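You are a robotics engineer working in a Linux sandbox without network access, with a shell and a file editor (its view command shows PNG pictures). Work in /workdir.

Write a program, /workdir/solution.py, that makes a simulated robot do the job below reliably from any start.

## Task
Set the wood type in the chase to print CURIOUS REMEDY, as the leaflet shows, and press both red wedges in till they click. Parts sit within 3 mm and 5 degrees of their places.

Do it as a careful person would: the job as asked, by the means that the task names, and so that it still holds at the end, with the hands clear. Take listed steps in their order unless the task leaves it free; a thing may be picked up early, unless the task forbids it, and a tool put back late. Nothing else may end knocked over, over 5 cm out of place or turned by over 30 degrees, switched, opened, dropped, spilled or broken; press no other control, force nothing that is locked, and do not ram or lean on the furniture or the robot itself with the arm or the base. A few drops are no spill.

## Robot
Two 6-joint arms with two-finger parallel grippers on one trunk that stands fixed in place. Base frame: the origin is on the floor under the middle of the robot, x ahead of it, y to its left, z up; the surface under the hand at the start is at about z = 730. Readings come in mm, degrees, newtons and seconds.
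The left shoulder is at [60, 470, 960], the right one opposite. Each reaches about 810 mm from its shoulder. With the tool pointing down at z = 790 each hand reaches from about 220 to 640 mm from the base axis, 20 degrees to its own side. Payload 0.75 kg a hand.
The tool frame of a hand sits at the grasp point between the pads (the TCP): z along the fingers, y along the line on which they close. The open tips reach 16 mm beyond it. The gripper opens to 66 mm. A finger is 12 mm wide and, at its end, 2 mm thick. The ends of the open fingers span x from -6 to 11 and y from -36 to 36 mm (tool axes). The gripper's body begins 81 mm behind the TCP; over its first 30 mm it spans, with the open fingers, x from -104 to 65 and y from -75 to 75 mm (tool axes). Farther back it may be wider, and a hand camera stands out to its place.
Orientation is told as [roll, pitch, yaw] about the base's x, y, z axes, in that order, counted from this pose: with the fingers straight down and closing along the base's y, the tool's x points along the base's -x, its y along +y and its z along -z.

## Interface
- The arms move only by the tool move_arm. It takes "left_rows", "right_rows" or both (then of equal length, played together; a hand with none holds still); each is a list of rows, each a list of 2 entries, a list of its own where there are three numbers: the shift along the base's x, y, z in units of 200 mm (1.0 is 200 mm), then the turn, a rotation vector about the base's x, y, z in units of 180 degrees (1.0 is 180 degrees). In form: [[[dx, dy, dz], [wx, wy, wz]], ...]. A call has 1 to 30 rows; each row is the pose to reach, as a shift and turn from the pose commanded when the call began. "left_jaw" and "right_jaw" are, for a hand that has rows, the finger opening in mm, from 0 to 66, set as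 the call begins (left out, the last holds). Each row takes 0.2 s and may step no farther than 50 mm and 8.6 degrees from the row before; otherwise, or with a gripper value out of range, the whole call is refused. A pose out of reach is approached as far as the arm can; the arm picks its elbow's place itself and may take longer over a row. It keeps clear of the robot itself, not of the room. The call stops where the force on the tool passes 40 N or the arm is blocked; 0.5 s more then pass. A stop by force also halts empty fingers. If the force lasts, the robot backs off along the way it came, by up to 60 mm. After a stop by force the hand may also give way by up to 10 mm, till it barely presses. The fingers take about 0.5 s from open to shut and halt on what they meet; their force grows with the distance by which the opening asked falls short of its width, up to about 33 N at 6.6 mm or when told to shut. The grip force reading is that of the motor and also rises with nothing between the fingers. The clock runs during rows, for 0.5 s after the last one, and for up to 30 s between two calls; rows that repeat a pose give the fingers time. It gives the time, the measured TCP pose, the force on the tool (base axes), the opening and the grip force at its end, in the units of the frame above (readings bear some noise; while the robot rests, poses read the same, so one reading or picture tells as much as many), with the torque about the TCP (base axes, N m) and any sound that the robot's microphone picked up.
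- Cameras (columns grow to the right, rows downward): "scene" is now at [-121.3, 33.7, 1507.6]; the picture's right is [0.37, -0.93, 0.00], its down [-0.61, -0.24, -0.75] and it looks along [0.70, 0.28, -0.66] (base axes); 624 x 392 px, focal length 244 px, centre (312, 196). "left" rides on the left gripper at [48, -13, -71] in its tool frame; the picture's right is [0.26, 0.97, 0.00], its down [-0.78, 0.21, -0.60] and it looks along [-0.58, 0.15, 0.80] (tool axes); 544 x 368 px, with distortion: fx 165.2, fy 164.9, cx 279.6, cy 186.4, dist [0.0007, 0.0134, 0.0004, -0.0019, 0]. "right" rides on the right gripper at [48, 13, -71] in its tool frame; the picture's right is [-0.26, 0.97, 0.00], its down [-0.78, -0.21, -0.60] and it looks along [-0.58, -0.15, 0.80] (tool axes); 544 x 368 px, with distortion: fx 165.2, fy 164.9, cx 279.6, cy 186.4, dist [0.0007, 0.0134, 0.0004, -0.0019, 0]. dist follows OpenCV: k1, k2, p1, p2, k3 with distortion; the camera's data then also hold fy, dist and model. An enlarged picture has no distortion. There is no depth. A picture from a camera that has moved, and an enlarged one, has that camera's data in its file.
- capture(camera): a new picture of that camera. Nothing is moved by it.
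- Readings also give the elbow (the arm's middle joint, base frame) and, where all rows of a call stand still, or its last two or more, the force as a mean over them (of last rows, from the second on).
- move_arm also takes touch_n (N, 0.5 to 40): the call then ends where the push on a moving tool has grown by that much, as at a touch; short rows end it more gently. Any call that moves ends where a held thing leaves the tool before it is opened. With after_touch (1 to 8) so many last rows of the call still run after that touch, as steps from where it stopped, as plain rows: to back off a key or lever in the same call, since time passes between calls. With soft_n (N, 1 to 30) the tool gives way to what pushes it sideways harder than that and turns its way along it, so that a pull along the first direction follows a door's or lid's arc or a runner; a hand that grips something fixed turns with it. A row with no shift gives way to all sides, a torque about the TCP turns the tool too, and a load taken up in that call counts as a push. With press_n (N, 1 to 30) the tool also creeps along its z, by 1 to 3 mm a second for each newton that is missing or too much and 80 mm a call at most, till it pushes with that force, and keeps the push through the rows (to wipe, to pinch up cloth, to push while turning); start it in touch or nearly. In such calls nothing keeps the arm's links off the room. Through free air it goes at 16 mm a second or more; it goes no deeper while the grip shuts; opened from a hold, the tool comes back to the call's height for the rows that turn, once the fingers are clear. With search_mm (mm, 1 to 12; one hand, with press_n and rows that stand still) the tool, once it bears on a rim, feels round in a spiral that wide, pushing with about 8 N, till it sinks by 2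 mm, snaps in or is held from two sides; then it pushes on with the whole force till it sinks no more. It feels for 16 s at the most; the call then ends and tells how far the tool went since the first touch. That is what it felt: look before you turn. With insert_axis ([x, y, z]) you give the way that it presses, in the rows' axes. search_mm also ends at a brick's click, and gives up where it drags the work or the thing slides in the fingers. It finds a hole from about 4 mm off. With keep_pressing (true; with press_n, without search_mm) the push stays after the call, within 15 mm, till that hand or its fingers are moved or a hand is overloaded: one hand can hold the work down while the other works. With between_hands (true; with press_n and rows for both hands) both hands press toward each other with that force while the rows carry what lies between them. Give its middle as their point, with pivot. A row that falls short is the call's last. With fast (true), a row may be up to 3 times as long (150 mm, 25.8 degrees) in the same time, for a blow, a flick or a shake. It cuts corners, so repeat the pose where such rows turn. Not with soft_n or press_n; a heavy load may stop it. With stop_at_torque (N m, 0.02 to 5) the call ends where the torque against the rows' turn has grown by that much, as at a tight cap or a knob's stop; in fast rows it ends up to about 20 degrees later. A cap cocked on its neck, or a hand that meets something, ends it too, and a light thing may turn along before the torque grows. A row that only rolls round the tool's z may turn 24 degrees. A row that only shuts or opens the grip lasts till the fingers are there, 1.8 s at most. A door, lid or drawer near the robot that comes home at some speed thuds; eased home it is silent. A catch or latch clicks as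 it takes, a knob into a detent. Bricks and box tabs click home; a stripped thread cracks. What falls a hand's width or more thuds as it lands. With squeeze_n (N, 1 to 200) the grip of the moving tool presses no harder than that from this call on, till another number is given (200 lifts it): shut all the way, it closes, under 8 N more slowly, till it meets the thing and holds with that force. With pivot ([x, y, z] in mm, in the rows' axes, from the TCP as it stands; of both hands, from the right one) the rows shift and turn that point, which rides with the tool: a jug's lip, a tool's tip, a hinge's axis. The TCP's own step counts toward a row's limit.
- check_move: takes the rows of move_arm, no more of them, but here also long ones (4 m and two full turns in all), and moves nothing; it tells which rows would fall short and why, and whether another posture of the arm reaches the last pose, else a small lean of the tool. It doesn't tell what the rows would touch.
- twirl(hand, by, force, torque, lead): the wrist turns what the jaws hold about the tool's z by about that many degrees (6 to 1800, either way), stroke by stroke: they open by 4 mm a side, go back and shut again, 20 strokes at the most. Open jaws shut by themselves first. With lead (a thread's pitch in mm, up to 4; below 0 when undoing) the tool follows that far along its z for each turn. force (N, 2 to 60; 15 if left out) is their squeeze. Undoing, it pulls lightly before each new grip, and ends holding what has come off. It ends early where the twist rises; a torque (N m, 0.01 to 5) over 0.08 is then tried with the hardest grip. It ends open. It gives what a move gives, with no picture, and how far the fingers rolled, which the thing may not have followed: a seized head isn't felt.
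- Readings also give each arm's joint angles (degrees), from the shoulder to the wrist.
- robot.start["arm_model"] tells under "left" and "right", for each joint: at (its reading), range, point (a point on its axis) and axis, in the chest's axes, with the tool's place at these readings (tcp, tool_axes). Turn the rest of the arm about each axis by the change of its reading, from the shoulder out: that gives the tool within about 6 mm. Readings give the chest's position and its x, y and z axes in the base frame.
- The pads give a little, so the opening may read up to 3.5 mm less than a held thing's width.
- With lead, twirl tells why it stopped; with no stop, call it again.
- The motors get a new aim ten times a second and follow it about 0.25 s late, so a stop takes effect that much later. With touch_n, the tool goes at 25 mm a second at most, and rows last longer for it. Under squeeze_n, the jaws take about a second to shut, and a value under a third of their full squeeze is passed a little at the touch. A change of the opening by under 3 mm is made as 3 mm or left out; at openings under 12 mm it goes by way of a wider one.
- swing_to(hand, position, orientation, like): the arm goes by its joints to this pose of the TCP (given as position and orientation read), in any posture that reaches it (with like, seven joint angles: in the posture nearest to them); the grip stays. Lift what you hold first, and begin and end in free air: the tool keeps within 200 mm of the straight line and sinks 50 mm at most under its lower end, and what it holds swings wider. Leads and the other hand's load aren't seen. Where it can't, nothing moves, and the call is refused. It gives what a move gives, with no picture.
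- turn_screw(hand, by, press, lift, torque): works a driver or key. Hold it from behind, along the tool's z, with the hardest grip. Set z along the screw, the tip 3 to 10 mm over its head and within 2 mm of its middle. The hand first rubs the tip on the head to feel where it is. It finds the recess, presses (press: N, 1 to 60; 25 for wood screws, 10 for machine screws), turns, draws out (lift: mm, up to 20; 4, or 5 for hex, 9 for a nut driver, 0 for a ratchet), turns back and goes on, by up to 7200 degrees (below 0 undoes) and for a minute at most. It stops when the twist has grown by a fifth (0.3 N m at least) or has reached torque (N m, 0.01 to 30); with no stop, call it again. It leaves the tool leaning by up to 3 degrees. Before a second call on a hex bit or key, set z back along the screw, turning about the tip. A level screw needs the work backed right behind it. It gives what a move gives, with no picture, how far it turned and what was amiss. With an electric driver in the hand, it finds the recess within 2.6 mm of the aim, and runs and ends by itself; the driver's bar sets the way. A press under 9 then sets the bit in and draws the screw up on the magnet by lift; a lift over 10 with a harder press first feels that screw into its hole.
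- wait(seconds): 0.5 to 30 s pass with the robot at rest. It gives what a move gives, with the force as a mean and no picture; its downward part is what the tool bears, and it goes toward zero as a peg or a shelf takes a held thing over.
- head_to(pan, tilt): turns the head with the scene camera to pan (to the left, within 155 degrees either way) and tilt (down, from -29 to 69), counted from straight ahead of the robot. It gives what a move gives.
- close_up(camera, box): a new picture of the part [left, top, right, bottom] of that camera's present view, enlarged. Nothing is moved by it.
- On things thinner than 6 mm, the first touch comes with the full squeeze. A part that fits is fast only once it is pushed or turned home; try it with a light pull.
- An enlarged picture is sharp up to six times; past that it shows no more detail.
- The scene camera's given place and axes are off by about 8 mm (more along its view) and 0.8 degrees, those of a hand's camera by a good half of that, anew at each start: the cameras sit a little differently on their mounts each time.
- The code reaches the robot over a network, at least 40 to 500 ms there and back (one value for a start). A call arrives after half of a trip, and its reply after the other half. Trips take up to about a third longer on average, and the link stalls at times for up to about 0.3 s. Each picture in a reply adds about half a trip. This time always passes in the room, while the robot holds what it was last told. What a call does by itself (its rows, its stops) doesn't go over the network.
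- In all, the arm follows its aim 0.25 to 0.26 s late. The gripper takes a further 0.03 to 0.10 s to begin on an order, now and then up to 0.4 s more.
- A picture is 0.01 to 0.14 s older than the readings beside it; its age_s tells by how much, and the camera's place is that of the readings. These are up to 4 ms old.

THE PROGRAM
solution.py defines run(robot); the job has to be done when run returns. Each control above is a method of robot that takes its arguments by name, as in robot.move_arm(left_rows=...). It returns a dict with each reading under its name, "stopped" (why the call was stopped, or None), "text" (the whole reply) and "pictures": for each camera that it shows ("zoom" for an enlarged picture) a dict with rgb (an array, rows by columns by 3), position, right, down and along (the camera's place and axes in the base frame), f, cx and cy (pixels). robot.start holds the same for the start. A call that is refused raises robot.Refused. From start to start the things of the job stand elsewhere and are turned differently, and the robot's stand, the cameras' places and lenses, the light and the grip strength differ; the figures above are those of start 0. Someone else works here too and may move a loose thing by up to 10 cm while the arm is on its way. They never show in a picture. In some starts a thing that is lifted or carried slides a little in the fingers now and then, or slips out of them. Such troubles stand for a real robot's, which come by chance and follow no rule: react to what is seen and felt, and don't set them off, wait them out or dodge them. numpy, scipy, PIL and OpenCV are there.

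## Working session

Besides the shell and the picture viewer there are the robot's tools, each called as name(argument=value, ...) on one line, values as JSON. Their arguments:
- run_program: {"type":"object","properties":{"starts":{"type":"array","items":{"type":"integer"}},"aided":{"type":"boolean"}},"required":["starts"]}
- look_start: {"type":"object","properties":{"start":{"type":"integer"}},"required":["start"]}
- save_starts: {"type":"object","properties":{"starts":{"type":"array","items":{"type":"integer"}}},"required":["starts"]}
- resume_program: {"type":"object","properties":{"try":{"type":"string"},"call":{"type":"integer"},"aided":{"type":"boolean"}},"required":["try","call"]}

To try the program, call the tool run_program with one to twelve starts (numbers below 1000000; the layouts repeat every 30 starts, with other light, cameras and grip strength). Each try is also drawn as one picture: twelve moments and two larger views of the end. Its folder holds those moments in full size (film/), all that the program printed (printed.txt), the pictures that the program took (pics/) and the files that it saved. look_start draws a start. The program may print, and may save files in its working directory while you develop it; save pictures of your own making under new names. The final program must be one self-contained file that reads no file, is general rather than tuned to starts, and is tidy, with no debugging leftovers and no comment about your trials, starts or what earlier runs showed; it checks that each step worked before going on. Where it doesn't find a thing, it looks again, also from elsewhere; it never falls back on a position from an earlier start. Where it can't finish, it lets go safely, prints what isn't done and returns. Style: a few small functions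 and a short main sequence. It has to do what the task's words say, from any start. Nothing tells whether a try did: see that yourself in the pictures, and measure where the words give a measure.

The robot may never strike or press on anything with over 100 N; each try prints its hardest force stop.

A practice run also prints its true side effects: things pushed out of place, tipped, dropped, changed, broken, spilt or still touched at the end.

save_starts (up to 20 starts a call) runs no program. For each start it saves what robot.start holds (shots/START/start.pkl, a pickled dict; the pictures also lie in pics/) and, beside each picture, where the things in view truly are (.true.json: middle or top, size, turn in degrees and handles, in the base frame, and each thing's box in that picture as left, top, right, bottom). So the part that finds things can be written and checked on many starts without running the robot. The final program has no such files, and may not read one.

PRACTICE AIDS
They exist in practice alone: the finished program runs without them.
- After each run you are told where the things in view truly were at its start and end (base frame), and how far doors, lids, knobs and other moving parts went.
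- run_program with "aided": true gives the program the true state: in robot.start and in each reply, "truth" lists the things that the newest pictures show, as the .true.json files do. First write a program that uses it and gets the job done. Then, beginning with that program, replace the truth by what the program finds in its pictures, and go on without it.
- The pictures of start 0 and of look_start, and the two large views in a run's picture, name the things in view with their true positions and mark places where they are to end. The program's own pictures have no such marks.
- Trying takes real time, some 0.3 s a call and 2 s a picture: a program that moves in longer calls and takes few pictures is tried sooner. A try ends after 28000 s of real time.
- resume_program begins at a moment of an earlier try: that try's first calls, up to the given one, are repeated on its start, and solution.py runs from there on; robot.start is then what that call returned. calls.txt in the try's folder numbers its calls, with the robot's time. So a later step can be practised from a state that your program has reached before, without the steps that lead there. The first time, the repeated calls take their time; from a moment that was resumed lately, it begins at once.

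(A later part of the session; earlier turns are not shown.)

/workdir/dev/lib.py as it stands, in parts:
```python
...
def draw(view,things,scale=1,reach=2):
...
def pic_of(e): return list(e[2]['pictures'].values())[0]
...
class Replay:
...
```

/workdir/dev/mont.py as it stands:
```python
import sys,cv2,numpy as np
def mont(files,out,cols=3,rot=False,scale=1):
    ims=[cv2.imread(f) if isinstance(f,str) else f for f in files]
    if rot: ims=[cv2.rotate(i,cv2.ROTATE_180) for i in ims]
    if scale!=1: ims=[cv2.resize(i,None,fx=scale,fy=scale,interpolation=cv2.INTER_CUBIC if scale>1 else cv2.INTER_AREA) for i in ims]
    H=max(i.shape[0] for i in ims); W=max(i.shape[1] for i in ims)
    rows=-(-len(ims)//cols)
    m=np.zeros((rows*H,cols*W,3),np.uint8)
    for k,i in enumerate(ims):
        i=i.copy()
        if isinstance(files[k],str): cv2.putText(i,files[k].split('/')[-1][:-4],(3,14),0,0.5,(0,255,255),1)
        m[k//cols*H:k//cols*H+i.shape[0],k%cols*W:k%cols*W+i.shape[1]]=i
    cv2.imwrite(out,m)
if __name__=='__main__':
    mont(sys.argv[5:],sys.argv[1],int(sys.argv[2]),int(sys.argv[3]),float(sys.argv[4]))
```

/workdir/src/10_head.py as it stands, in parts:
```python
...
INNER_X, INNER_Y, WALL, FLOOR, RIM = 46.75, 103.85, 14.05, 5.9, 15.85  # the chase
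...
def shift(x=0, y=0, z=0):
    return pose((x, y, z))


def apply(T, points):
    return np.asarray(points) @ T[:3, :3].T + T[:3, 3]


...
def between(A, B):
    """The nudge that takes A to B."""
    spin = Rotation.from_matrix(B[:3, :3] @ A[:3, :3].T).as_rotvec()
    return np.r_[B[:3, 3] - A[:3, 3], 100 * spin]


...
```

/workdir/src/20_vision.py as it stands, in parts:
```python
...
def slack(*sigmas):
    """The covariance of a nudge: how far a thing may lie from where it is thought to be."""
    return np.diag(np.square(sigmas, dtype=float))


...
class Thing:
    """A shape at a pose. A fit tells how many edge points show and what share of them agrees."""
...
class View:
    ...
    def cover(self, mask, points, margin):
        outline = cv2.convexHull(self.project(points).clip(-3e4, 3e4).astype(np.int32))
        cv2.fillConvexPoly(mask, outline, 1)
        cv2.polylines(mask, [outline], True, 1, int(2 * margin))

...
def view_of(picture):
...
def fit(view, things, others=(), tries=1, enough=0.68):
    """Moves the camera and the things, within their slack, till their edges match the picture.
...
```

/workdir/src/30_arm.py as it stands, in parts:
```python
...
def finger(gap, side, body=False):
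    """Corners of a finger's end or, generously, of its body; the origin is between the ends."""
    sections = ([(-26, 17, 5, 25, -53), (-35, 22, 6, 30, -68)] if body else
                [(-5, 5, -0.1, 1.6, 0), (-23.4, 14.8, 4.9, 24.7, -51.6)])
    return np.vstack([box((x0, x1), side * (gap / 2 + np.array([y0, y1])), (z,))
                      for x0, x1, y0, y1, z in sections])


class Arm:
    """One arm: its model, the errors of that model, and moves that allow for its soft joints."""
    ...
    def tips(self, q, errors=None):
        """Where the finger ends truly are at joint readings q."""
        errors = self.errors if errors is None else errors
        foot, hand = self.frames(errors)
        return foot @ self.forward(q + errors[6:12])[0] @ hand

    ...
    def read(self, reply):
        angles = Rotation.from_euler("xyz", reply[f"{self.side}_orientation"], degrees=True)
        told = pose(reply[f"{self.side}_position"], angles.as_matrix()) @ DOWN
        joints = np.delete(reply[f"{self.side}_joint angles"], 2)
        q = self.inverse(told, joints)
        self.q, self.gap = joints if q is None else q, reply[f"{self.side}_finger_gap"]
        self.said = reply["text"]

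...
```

```bash
cd /workdir && ls runs | tail -8; for s in 3 4 5 6; do echo == $s; cat runs/020_start$s/notes.txt | cut -c1-220; done; ls runs/020_start5 runs/020_start5/film
```

```text
016_start0
017_start0
018_start0
019_start0
020_start3
020_start4
020_start5
020_start6
== 3
   3 fingers 0.92
   6 fingers 0.98
  14 missing []
  14 LEG bar left 4.63 [636.2 187.6 740.9] -> [600.  225.  740.9] [ 0.1 -0.2 -1. ]
  17 find bar 125 0.92
  19 find bar 140 0.71
  20 down [-1.   1.  -0.5  0.1  0.3  0.3]
  21 lifted 19.20 [ 0.   1.  -0.5  0.1  0.3  0.3]
  24 put [ 0.1  0.5 -1.5  0.1  0.   0.4]
  26 stands [-0.5  1.1 -0.   0.  -0.   1. ] 0.78
  26 LEG bar left 0.76 [599.5 226.1 740.9] -> [506.4 183.3 746.8] [ 0.  -0.3 -1. ]
  29 find bar 261 0.97
  30 down [-0.4  0.5 -0.3 -0.1 -0.2 -0.3]
  31 lifted 18.90 [ 0.   0.5 -0.3 -0.1 -0.  -0. ]
  33 grip [ 0.1  1.2 -1.   0.8 -1.1  0.2] 0.84
  34 near [  5.2   2.7  17.7  -0.1 -13.6   0. ]
  35 sunk [ -0.6  -1.2   7.2  -1.  -13.5   0.1]
  36 home [ 0.2  0.4  0.1  0.5 -0.3  0.1]
  38 left [0. 0. 0. 0. 0. 0.] 0.36
  41 head [-0.   0.8 -0.5 -0.3 -0.9 -0.1] 0.80
  41 LEG star left 0.16 [617.6 357.2 740.9] -> [534.4  89.3 746.8] [-0.  -0.2 -1. ]
  43 find star 85 0.92
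  44 down [ 0.7  0.6  1.   0.1 -0.5  0.2]
  45 lifted 35.10 [ 0.  -0.6  1.  -0.2  0.   0. ]
  47 grip [-0.  -0.5  0.6 -1.4  0.1 -0.2] 0.83
  48 near [ 6.6  4.7 29.6 -0.5 -5.9 -0.2]
  49 sunk [ 0.6 10.8  0.8  0.2  0.6  0.7]
  50 home [ 0.2 -0.4  0.8 -0.9 -0.   0.7]
  52 left [-0.4 -0.1  1.  -0.2 -0.4  0.3] 0.81
  52 LEG wedge left 0.00 [624.5 486.9 740.9] -> [535.2 278.5 746.8] [-0. -0. -1.]
  55 find wedge 51 0.94
  56 down [-3.2 -1.3 -3.4 -0.1  1.1 -0.1]
  58 lifted 34.40 [ 0.  -2.9 -1.2 -0.  -0.  -0. ]
  60 grip [ 0.  -3.4 -0.3  0.7  0.1  0.1] 0.79
  61 near [ 5.5  0.7 27.9 -0.1 -5.7  0. ]
  62 sunk [-0.3  0.3  0.4 -0.5 -0.1  0.1]
  63 home [ 0.1 -0.6  0.9 -0.7  0.3  1. ]
  64 press 4 [ 0.6 -0.5  0.7 -0.2 -0.3 -0.1] ['left_wrist_force: [7.1, -2.7, 8.7]']
  65 press 8 [ 0.7 -0.4  0.7  0.  -0.5 -0.1] ['left_wrist_force: [0.6, -0.6, 12.0]']
  66 press 12 [ 0.2  0.4 -1.4 -0.1  0.1 -0.1] ['left_wrist_force: [4.4, -1.3, 18.7]']
  67 press 16 [ 0.1  0.3 -1.5  0.  -0.1 -0.1] ['left_wrist_force: [12.7, -3.6, 13.3]']
  68 press 20 [-0.1  0.4 -1.5  0.   0.1  0.1] ['left_wrist_force: [7.3, -2.1, 19.2]']
  69 press 25 [-0.3  0.6 -3.  -0.1 -0.1  0.3] ['left_wrist_force: [11.1, -3.5, 23.0]']
  70 press 30 [-0.1  0.7 -4.1  0.  -0.5  0.1] ['left_wrist_force: [10.5, -3.1, 30.7]']
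  72 left [-0.6  0.3  0.1 -0.3 -0.5  0.3] 0.87
cpu 39
== 4
   3 fingers 0.94
   6 fingers 0.97
  14 missing []
  14 LEG bar left 4.69 [631.3 180.5 739.3] -> [501.5 176.9 745.2] [ 0.  -0.5 -0.9]
  17 find bar 139 0.00
  17 MISHAP the bar is not where it was
  24 LEG bar left 8.01 [663.7 124.9 739.3] -> [600.  200.  739.3] [ 0.3 -0.3 -0.9]
  27 find bar 115 0.74
  28 down [-0.6 -0.1 -0.   0.2  0.  -0.5]
  29 lifted 19.20 [ 0.  -0.1 -0.   0.2  0.  -0.5]
  32 put [ 1.3 -0.5  2.8 -0.3 -0.4 -0.2]
  34 stands [-0.6 -0.2 -0.  -0.  -0.  -1.7] 0.81
  34 LEG bar left 0.02 [599.4 199.8 739.3] -> [501.5 176.9 745.2] [ 0. -0. -1.]
  36 find bar 279 1.00
  37 down [-3.3  1.9 -3.   0.7  1.4  0.1]
  41 lifted 18.90 [ 0.  -0.6  1.5 -0.4 -0.   0. ]
  43 grip [-0.  -0.6 -0.  -0.1  0.  -0.8] 0.95
  44 near [  4.6  -3.3  18.2   0.3 -13.8   0.1]
  45 sunk [ -0.4   1.9   7.5   0.6 -14.    0.2]
  46 home [ 0.2  2.  -0.4 -0.  -0.1  0.4]
  48 left [ 0.1  0.3  0.4  0.2 -0.  -0.2] 0.92
  50 head [-0.1  0.9 -0.2 -0.2 -0.4 -0.2] 0.87
  50 LEG star left 0.16 [613.6 350.4 739.3] -> [528.9  82.8 745.2] [-0.  -0.2 -1. ]
  52 find star 89 0.97
  53 down [-0.5 -0.9 -0.3  0.1  0.  -0.3]
  54 lifted 35.10 [ 0.   0.9 -0.3 -0.1 -0.  -0. ]
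  56 grip [ 0.1  0.5 -1.1 -0.7  0.3 -0.4] 0.69
  57 near [ 4.   7.  26.6  0.3 -4.9 -0.3]
  58 sunk [ 0.8 11.   0.7  0.9 -0.2  0.3]
  59 home [ 0.4 -1.2  1.  -1.   0.5  0.8]
  61 left [-0.2 -0.   1.1 -0.3 -0.2  0.4] 0.81
  61 LEG wedge left 0.00 [621.5 480.4 739.3] -> [530.9 272.  745.2] [ 0. -0. -1.]
  64 find wedge 54 1.00
  65 down [ 0.7 -0.1  0.4 -0.2  0.2 -0.1]
  66 lifted 34.50 [ 0.   0.1  0.4  0.2 -0.  -0. ]
  68 grip [-0.  -0.2 -0.7 -0.7  0.   0.1] 1.00
  69 near [ 4.5  2.  27.4  0.  -4.9 -0.3]
  70 sunk [-0.8  0.4  0.6  0.  -0.2  0.2]
  71 home [-0.5 -0.8  0.8 -0.7 -0.   0.5]
  72 press 4 [-0.2 -0.6  0.7 -0.3 -0.2  0.2] ['left_wrist_force: [-5.0, 2.1, 10.6]']
  73 press 8 [-0.3  0.1 -0.6  0.  -0.  -0.3] ['left_wrist_force: [-1.7, -0.5, 16.8]']
  74 press 12 [-0.3  0.3 -0.6  0.2 -0.2 -0.3] ['left_wrist_force: [2.3, -0.9, 15.5]']
  75 press 16 [-0.4  0.3 -1.9  0.4 -0.  -0.3] ['left_wrist_force: [-4.1, 1.2, 21.1]']
  76 press 20 [-0.4  0.3 -2.1  0.2 -0.4 -0.3] ['left_wrist_force: [6.2, -3.2, 18.2]']
  77 press 25 [-0.7  0.5 -3.3  0.2 -0.4 -0.2] ['left_wrist_force: [3.1, -1.8, 25.4]']
  78 press 30 [-0.7  0.6 -3.5  0.  -0.4 -0.3] ['left_wrist_force: [2.0, -1.2, 29.3]']
  80 left [-0.   0.3  0.3 -0.2  0.  -0.1] 0.97
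cpu 30
== 5
   3 fingers 0.96
   6 fingers 0.90
  14 missing []
  14 LEG bar left 2.12 [627.5 201.9 741. ] -> [498.  197.7 746.9] [ 0.  -0.4 -0.9]
  17 find bar 171 0.89
  19 find bar 224 1.00
  20 down [-0.5  1.5 -1.3  0.8  0.3  0.1]
  21 lifted 18.90 [ 0.   1.5 -1.3  0.8  0.   0. ]
  23 grip [-0.1  1.1 -0.9  0.9 -0.  -0.4] 0.92
  24 near [  4.6  -3.   18.5   0.3 -13.8  -0.7]
  25 sunk [ -0.8   1.6   6.5   0.5 -14.1  -0.9]
  26 home [-0.4  1.4 -1.1  0.5 -0.3 -0.1]
  28 left [-0.1  0.6  0.4  0.  -0.3 -0.1] 0.97
  30 head [ 0.4  0.9 -0.2  0.  -1.9 -0.2] 0.55
  30 LEG star left 0.06 [610.3 372.4 741. ] -> [525.9 103.7 746.9] [-0.  -0.1 -1. ]
  32 find star 79 0.97
  33 down [ 0.4 -0.   0.2  0.1  0.  -0.2]
  34 lifted 35.00 [ 0.  -0.   0.2 -0.1 -0.  -0. ]
  36 grip [-0.   0.6 -1.6 -0.4  0.  -0.2] 0.73
  37 near [ 5.1  6.  28.9  0.1 -5.2 -0.1]
  38 sunk [ 0.4  9.  -0.   0.5  0.4 -0. ]
  39 home [ 0.5 -0.5  0.7 -0.5  0.5  0.7]
  41 left [ 0.4 -0.1  1.1 -0.4  0.   0.3] 0.80
  41 LEG wedge left 0.00 [616.4 502.1 741. ] -> [526.9 292.9 746.9] [ 0. -0. -1.]
  44 find wedge 51 0.94
  45 down [ 0.6 -0.4  1.4 -0.3 -0.4 -0.5]
  46 lifted 0.00 [ 0.  -0.4  1.4 -0.3 -0.  -0. ]
  46 MISHAP the fingers do not hold the wedge
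Traceback (most recent call last):
  File "solution.py", line 1092, in run
    try: _run(Logged(robot))
         ~~~~^^^^^^^^^^^^^^^
  File "solution.py", line 1057, in run
    set_part(bench, name, bench.chase.T @ seat, side)
    ~~~~~~~~^^^^^^^^^^^^^^^^^^^^^^^^^^^^^^^^^^^^^^^^^
  File "solution.py", line 1035, in set_part
    pick(bench, leg)
    ~~~~^^^^^^^^^^^^
  File "solution.py", line 917, in pick
    raise Mishap(f"the fingers do not hold the {thing.name}")
<run_path>.Mishap: the fingers do not hold the wedge

cpu 22
== 6
   3 fingers 0.95
   6 fingers 0.92
  14 missing []
  14 LEG bar left 6.49 [645.2 182.6 740.9] -> [620.  200.  740.9] [ 0.2 -0.3 -1. ]
  17 find bar 121 0.99
  19 find bar 170 0.95
  20 down [-1.2  0.4 -0.8  0.3  0.7  0.2]
  21 lifted 19.10 [ 0.   0.4 -0.8  0.3  0.7  0.2]
  24 put [-0.3  0.3  0.3 -0.   0.2 -0. ]
  26 stands [-0.9 -0.   0.   0.  -0.   0.1] 0.91
  26 LEG bar left 0.18 [619.1 200.  740.9] -> [515.4 178.3 746.8] [ 0.  -0.2 -1. ]
  28 find bar 275 1.00
  29 down [-2.4  0.5 -3.   0.4  1.1 -0. ]
  31 lifted 18.90 [ 0.   0.1 -1.2  0.3  0.   0. ]
  33 grip [-0.1 -0.3  2.5 -0.1  1.   0.6] 0.92
  34 near [  5.2  -2.4  18.3  -0.4 -14.3   0.1]
  35 sunk [ -0.5   0.7   7.8   0.7 -13.8  -0.7]
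  36 home [-0.1  0.4 -0.2  0.5 -0.4 -0.5]
  38 left [ 0.2  0.4  0.3  0.3 -0.3  0. ] 0.95
  40 head [-0.2  0.9 -0.1 -0.1 -0.3 -0.1] 0.98
  40 LEG star left 0.19 [628.  352.9 740.9] -> [543.3  84.3 746.8] [-0.  -0.2 -1. ]
  42 find star 81 0.98
  43 down [-1.9 -0.3 -0.2 -0.   0.  -0.1]
  44 lifted 34.70 [ 0.   0.5 -0.2  0.  -0.  -0. ]
  46 grip [ 0.   0.1 -1.3 -1.3  0.  -0.1] 0.80
  47 near [ 5.2  6.2 25.9  0.1 -4.8 -0.1]
  48 sunk [ 0.8  9.1  0.4  0.5 -0.   0.4]
  49 home [ 0.1 -1.4  0.5 -0.8  0.6  0.8]
  51 left [-0.5 -0.3  0.8 -0.2 -0.3  0.2] 0.85
  51 LEG wedge left 0.00 [634.1 482.4 740.9] -> [544.3 273.5 746.8] [ 0. -0. -1.]
  54 find wedge 48 1.00
  55 down [-1.  -2.4 -0.8 -0.2  0.3 -0.1]
  56 lifted 34.30 [ 0.   2.4 -0.8  0.2 -0.  -0. ]
  58 grip [ 0.   1.6 -1.5  0.5 -0.1 -0. ] 0.98
  59 near [ 5.4  0.8 29.2  0.  -5.7  0.4]
  60 sunk [-0.1 -0.2  1.6 -0.2 -0.7 -0. ]
  61 home [ 0.7 -0.9  1.5 -0.5 -0.3  1. ]
  62 press 4 [ 0.5 -0.7  1.5 -0.1 -0.1 -0.2] ['left_wrist_force: [-7.2, 2.1, 10.2]']
  63 press 8 [ 0.4 -0.   0.7  0.  -0.1  0.1] ['left_wrist_force: [2.8, 0.7, 18.1]']
  64 press 12 [ 0.5 -0.   0.6  0.  -0.1  0.1] ['left_wrist_force: [-1.4, 0.7, 19.5]']
  65 press 16 [ 0.7 -0.1 -1.  -0.1 -0.3 -0. ] ['left_wrist_force: [3.9, -1.7, 22.7]']
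  66 press 20 [ 0.5  0.1 -1.  -0.1 -0.1 -0. ] ['left_wrist_force: [5.7, -1.7, 21.7]']
  67 press 25 [ 0.2  0.2 -1.6 -0.1 -0.1 -0. ] ['left_wrist_force: [1.1, -0.5, 25.6]']
  68 press 30 [ 0.1  0.3 -2.4  0.2 -0.1  0.1] ['left_wrist_force: [-5.0, 1.5, 31.1]']
  70 left [-0.   0.3  0.3 -0.3  0.   0.1] 0.88
cpu 24
runs/020_start5:
calls.txt
film
film.png
log.pkl
notes.txt
pics
printed.txt
sends.pkl
solution.py

runs/020_start5/film:
00_0s.png
01_6s.png
02_13s.png
03_39s.png
04_51s.png
05_57s.png
06_67s.png
07_73s.png
08_88s.png
09_93s.png
10_107s.png
11_110s.png
```

View /workdir/start0/pics/000_scene.png

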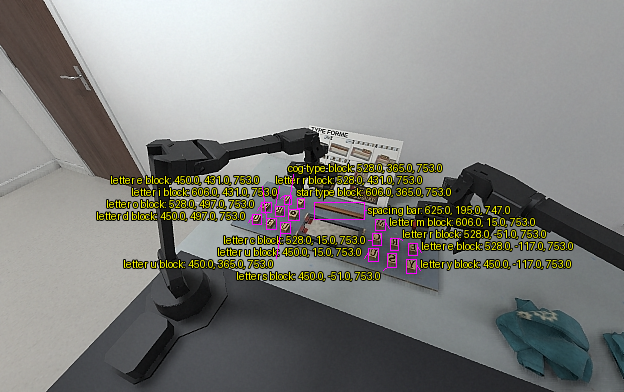

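```bash
cd /workdir && cat runs/020_start5/printed.txt | head -30; tail -8 runs/020_start5/calls.txt | cut -c1-200; python3 - <<'E'
exec(open('/workdir/dev/lib.py').read())
ims=[cv2.imread(f) for f in sorted(glob.glob('runs/020_start5/film/*.png'))[-3:]]
print([i.shape for i in ims])
mont(ims,'/tmp/m.png',2)
LOG,STATES=pickle.load(open('runs/020_start5/log.pkl','rb'))
for i in (45,46): print(LOG[i][2]['text'][:900])
E
```

```text
CRASH de)
    ~~~~~~~~^^^^^^^^^^^^^^^^^^^^^^^^^^^^^^^^^^^^^^^^^
  File "solution.py", line 1035, in set_part
    pick(bench, leg)
    ~~~~^^^^^^^^^^^^
  File "solution.py", line 917, in pick
    raise Mishap(f"the fingers do not hold the {thing.name}")
<run_path>.Mishap: the fingers do not hold the wedge

39 90.0 s move_arm
40 93.2 s move_arm
41 93.3 s close_up
42 99.3 s move_arm
43 104.0 s move_arm
44 104.2 s close_up
45 107.0 s move_arm
46 110.0 s move_arm
[(400, 640, 3), (400, 640, 3), (400, 640, 3)]
time_s: 107.0
left_position: [612.4, 499.8, 774.6]
left_orientation: [-1.1, 3.0, 94.3]
left_wrist_force: [3.4, 0.4, 3.2]
left_wrist_torque: [0.04, 0.3, -0.05]
left_finger_gap: 51.0
left_grasp_force: 0.0
left_joint angles: [-4.2, 52.7, 0.0, 61.0, 3.3, 65.3, 88.8]
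left_elbow: [334.1, 490.0, 1095.0]
right_position: [291.8, -579.1, 1017.6]
right_orientation: [-0.2, -0.3, -0.2]
right_wrist_force: [0.9, -0.4, -0.6]
right_wrist_torque: [-0.01, 0.01, -0.01]
right_finger_gap: 66.0
right_grasp_force: 0.0
right_joint angles: [-25.2, -19.0, 0.0, 117.8, -0.1, 81.0, -25.0]
right_elbow: [21.9, -452.0, 1262.9]
left joints allow a turn about the tool's z of: [260.0, -80.0]
chest position: [-0.1, -0.2, 960.1]
chest axes: [[1.0, 0.0, 0.0], [0.0, 1.0, 0.0], [0.0, 0.0, 1.0]]
head pan, tilt: [0.1, 44.9]
time_s: 110.0
left_position: [611.5, 499.5, 818.7]
left_orientation: [-0.5, 3.1, 94.0]
left_wrist_force: [0.5, -0.2, -6.3]
left_wrist_torque: [0.05, -0.26, -0.02]
left_finger_gap: 0.0
left_grasp_force: 18.4
left_joint angles: [-4.2, 49.0, 0.0, 59.2, 3.3, 71.3, 88.7]
left_elbow: [325.1, 489.1, 1112.0]
right_position: [291.8, -579.1, 1017.7]
right_orientation: [-0.2, -0.3, -0.2]
right_wrist_force: [0.3, -0.1, 0.2]
right_wrist_torque: [-0.01, 0.02, -0.01]
right_finger_gap: 66.0
right_grasp_force: 0.2
right_joint angles: [-25.2, -19.0, 0.0, 117.8, -0.1, 81.0, -25.0]
right_elbow: [21.9, -452.0, 1262.9]
left joints allow a turn about the tool's z of: [260.0, -80.0]
chest position: [-0.1, -0.2, 960.1]
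chest axes: [[1.0, 0.0, 0.0], [0.0, 1.0, 0.0], [0.0, 0.0, 1.0]]
head pan, tilt: [0.1, 44.9]
```

View /tmp/m.png

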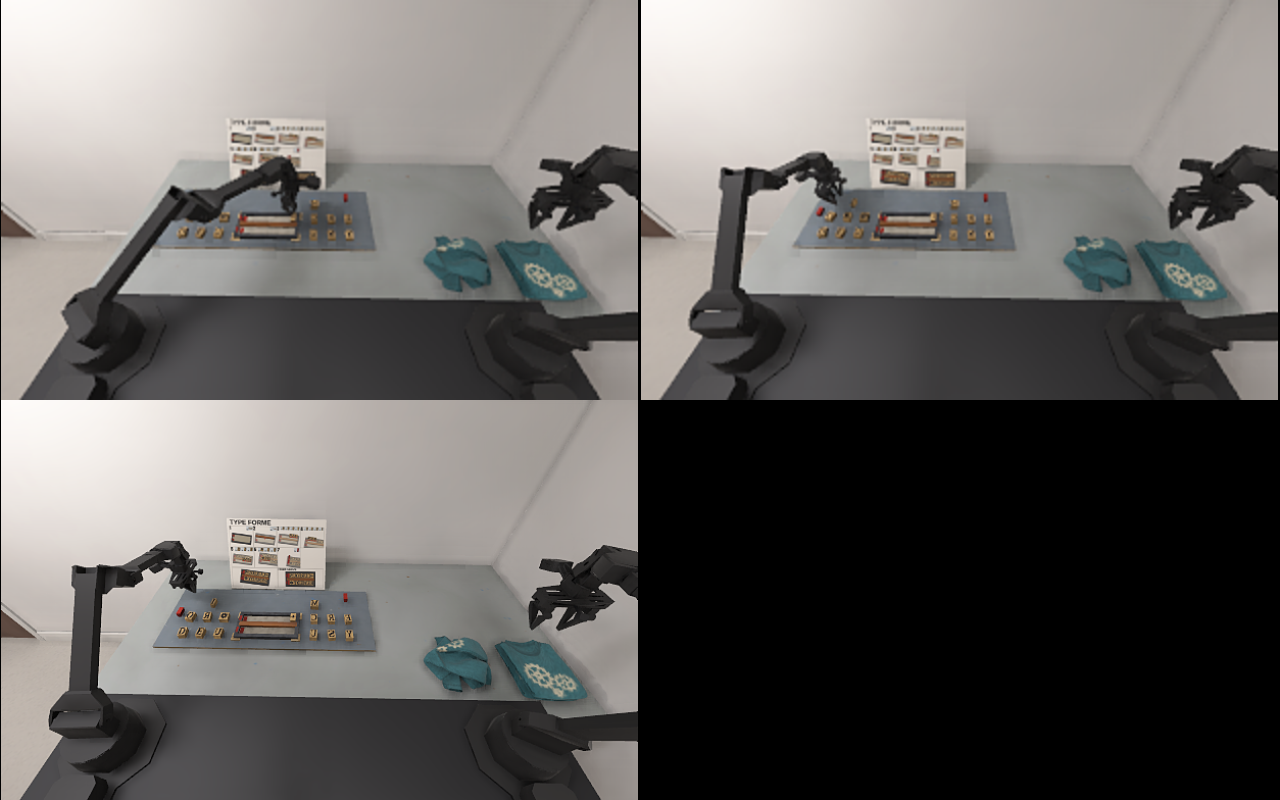

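```bash
cd /workdir && python3 - <<'E'
exec(open('/workdir/dev/lib.py').read())
for r in ['019_start0','020_start3','020_start4','020_start6']:
    LOG,STATES=pickle.load(open('runs/'+r+'/log.pkl','rb'))
    print(r,[(i,l) for i,e in enumerate(LOG) for l in e[2].get('text','').splitlines() if 'heard' in l or 'stop' in l.lower()][:12])
    s=[s for s in STATES if s[1]=='left'][0]; q,err,mount,gap,T=s[3][0]
    rb=Replay('runs/'+r); a=Arm(rb,'left'); print('  first correction',between(a.tips(q),T))
    ss=[s for s in STATES if s[1]=='right']
    if ss:
        q,err,mount,gap,T=ss[0][3][1]; a=Arm(rb,'right'); print('  right',between(a.tips(q),T))
print(list(LOG[45][2].keys()))
E
ls start0 start0/pics; ls /workdir
```

```text
019_start0 []
  first correction [ 8.02 12.53  7.1  -6.22 -2.1   7.07]
  right [ 9.59 10.57  1.03 -0.77  1.9   1.51]
020_start3 [(66, 'heard: snap')]
  first correction [12.42 -7.66  1.54 -3.93 -0.36  2.47]
020_start4 [(73, 'heard: snap')]
  first correction [  6.63 -16.01  -3.8    1.21  -2.78  -0.49]
020_start6 [(63, 'heard: snap')]
  first correction [ 20.71 -15.37   3.06  -3.64  -3.17   2.56]
['stopped', 'text', 'time_s', 'left_position', 'left_orientation', 'left_wrist_force', 'left_wrist_torque', 'left_finger_gap', 'left_grasp_force', 'left_joint angles', 'left_elbow', 'right_position', 'right_orientation', 'right_wrist_force', 'right_wrist_torque', 'right_finger_gap', 'right_grasp_force', 'right_joint angles', 'right_elbow', "left joints allow a turn about the tool's z of", 'chest position', 'chest axes', 'head pan, tilt', 'truth', 'pictures']
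start0:
pics

start0/pics:
000_left.json
000_left.png
000_right.json
000_right.png
000_scene.json
000_scene.png
build.sh
dev
pics
runs
shots
solution.py
src
start0
```

```bash
cd /workdir && head -20 runs/019_start0/notes.txt | cut -c1-150; cat > /tmp/t1.py <<'E'
exec(open('/workdir/dev/lib.py').read())
def state_view(LOG,S,i):
    v=view_of(pic_of(LOG[i])); _,side,things,arms=S[i]; q,err,mount,gap,T=arms[side=='right']; v.T=T@mount
    for s,body in itertools.product((-1,1),(False,True)): v.cover(v.hidden,apply(T,finger(gap,s,body)),3)
    return v,[Thing(n,T) for n,T,*_ in things]
ims=[]
for run,i in [('020_start3',38),('020_start4',48),('020_start5',28),('020_start6',38)]:
    LOG,STATES=pickle.load(open('runs/'+run+'/log.pkl','rb')); S={s[0]:s for s in STATES if s[1]!='end'}
    v,things=state_view(LOG,S,i)
    bar=[t for t in things if t.name=='bar'][0]; goal=things[0].T@shift(z=FLOOR)
    for sl in (slack(1.5,1.5,1.5,3,3,3),slack(1,1,2,2,3,1)):
        bar.T=goal; bar.slack=sl
        sh=fit(v,[bar],[t for t in things if t is not bar],tries=12,enough=0.8)
        print(run,sh,bar.shown,between(goal,bar.T),abs(apply(bar.T,bar.shape.corners)-apply(goal,bar.shape.corners)).max(0))
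    ims.append(draw(v,things))
mont(ims,'/tmp/m.png',2)
E
python3 /tmp/t1.py
```

```text
   3 fingers 0.90
   6 fingers 0.96
  14 missing []
  14 LEG bar left 2.16 [631.8 206.7 743.2] -> [502.1 200.7 749.1] [ 0.  -0.4 -0.9]
  17 find bar 193 0.95
  19 find bar 187 0.94
  20 down [ 1.6  0.8 -0.2  0.6 -0.5  0.1]
  23 shut [ 2.8 -1.1  3.  -0.5  0.2 -0.9] 18.80
  24 lifted 18.80 [ 0.  -1.2  3.  -0.5  0.  -0. ]
  26 grip [-0.2 -0.2 -0.7 -0.6 -0.5 -0.4] 0.72
  31 above [  2.4  -2.8  16.1  -0.  -10.6  -0.4]
  32 seen [  2.1  -3.3  16.2  -0.2 -10.5  -0.7] 0.60
  33 rest [ 0.8 -2.6  7.8  0.  -9.9 -0.4]
  34 slid [ -3.2   0.6   7.7   0.5 -11.   -2.4]
  35 sunk [-1.6  0.6  1.9 -0.2  0.2 -1. ]
  36 home [-1.6  0.6  1.9 -0.1  0.2 -0.8]
  38 seen [-1.6  0.   4.3 -3.8 -0.3 -1.6] 0.68
  43 left [-1.  -0.   2.   0.9 -6.1 -1. ] 0.83
  43 LEG star left 0.36 [612.2 377.1 743.2] -> [531.3 107.1 749.1] [-0.  -0.3 -1. ]
  45 find star 100 0.95
020_start3 0.36015325670498083 261 [-0.03  0.39  0.05 -0.06  0.05  0.12] [0.16 0.41 0.12]
020_start3 0.36015325670498083 261 [-0.03  0.3  -0.04  0.09  0.02  0.1 ] [0.14 0.31 0.14]
020_start4 0.910394265232975 279 [ 0.09  0.26  0.37  0.21  0.04 -0.16] [0.28 0.28 0.61]
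020_start4 0.9175627240143369 279 [ 0.09  0.25  0.42  0.22  0.04 -0.16] [0.27 0.27 0.66]
020_start5 0.9744680851063829 235 [-0.07  0.62  0.37  0.   -0.34 -0.06] [0.18 0.63 0.41]
020_start5 0.9744680851063829 235 [-0.07  0.59  0.38 -0.05 -0.32 -0.06] [0.17 0.6  0.47]
020_start6 0.9389312977099237 262 [ 0.26  0.37  0.36  0.27 -0.32  0.05] [0.31 0.37 0.69]
020_start6 0.9389312977099237 262 [ 0.25  0.36  0.39  0.24 -0.31  0.04] [0.3  0.36 0.69]
```

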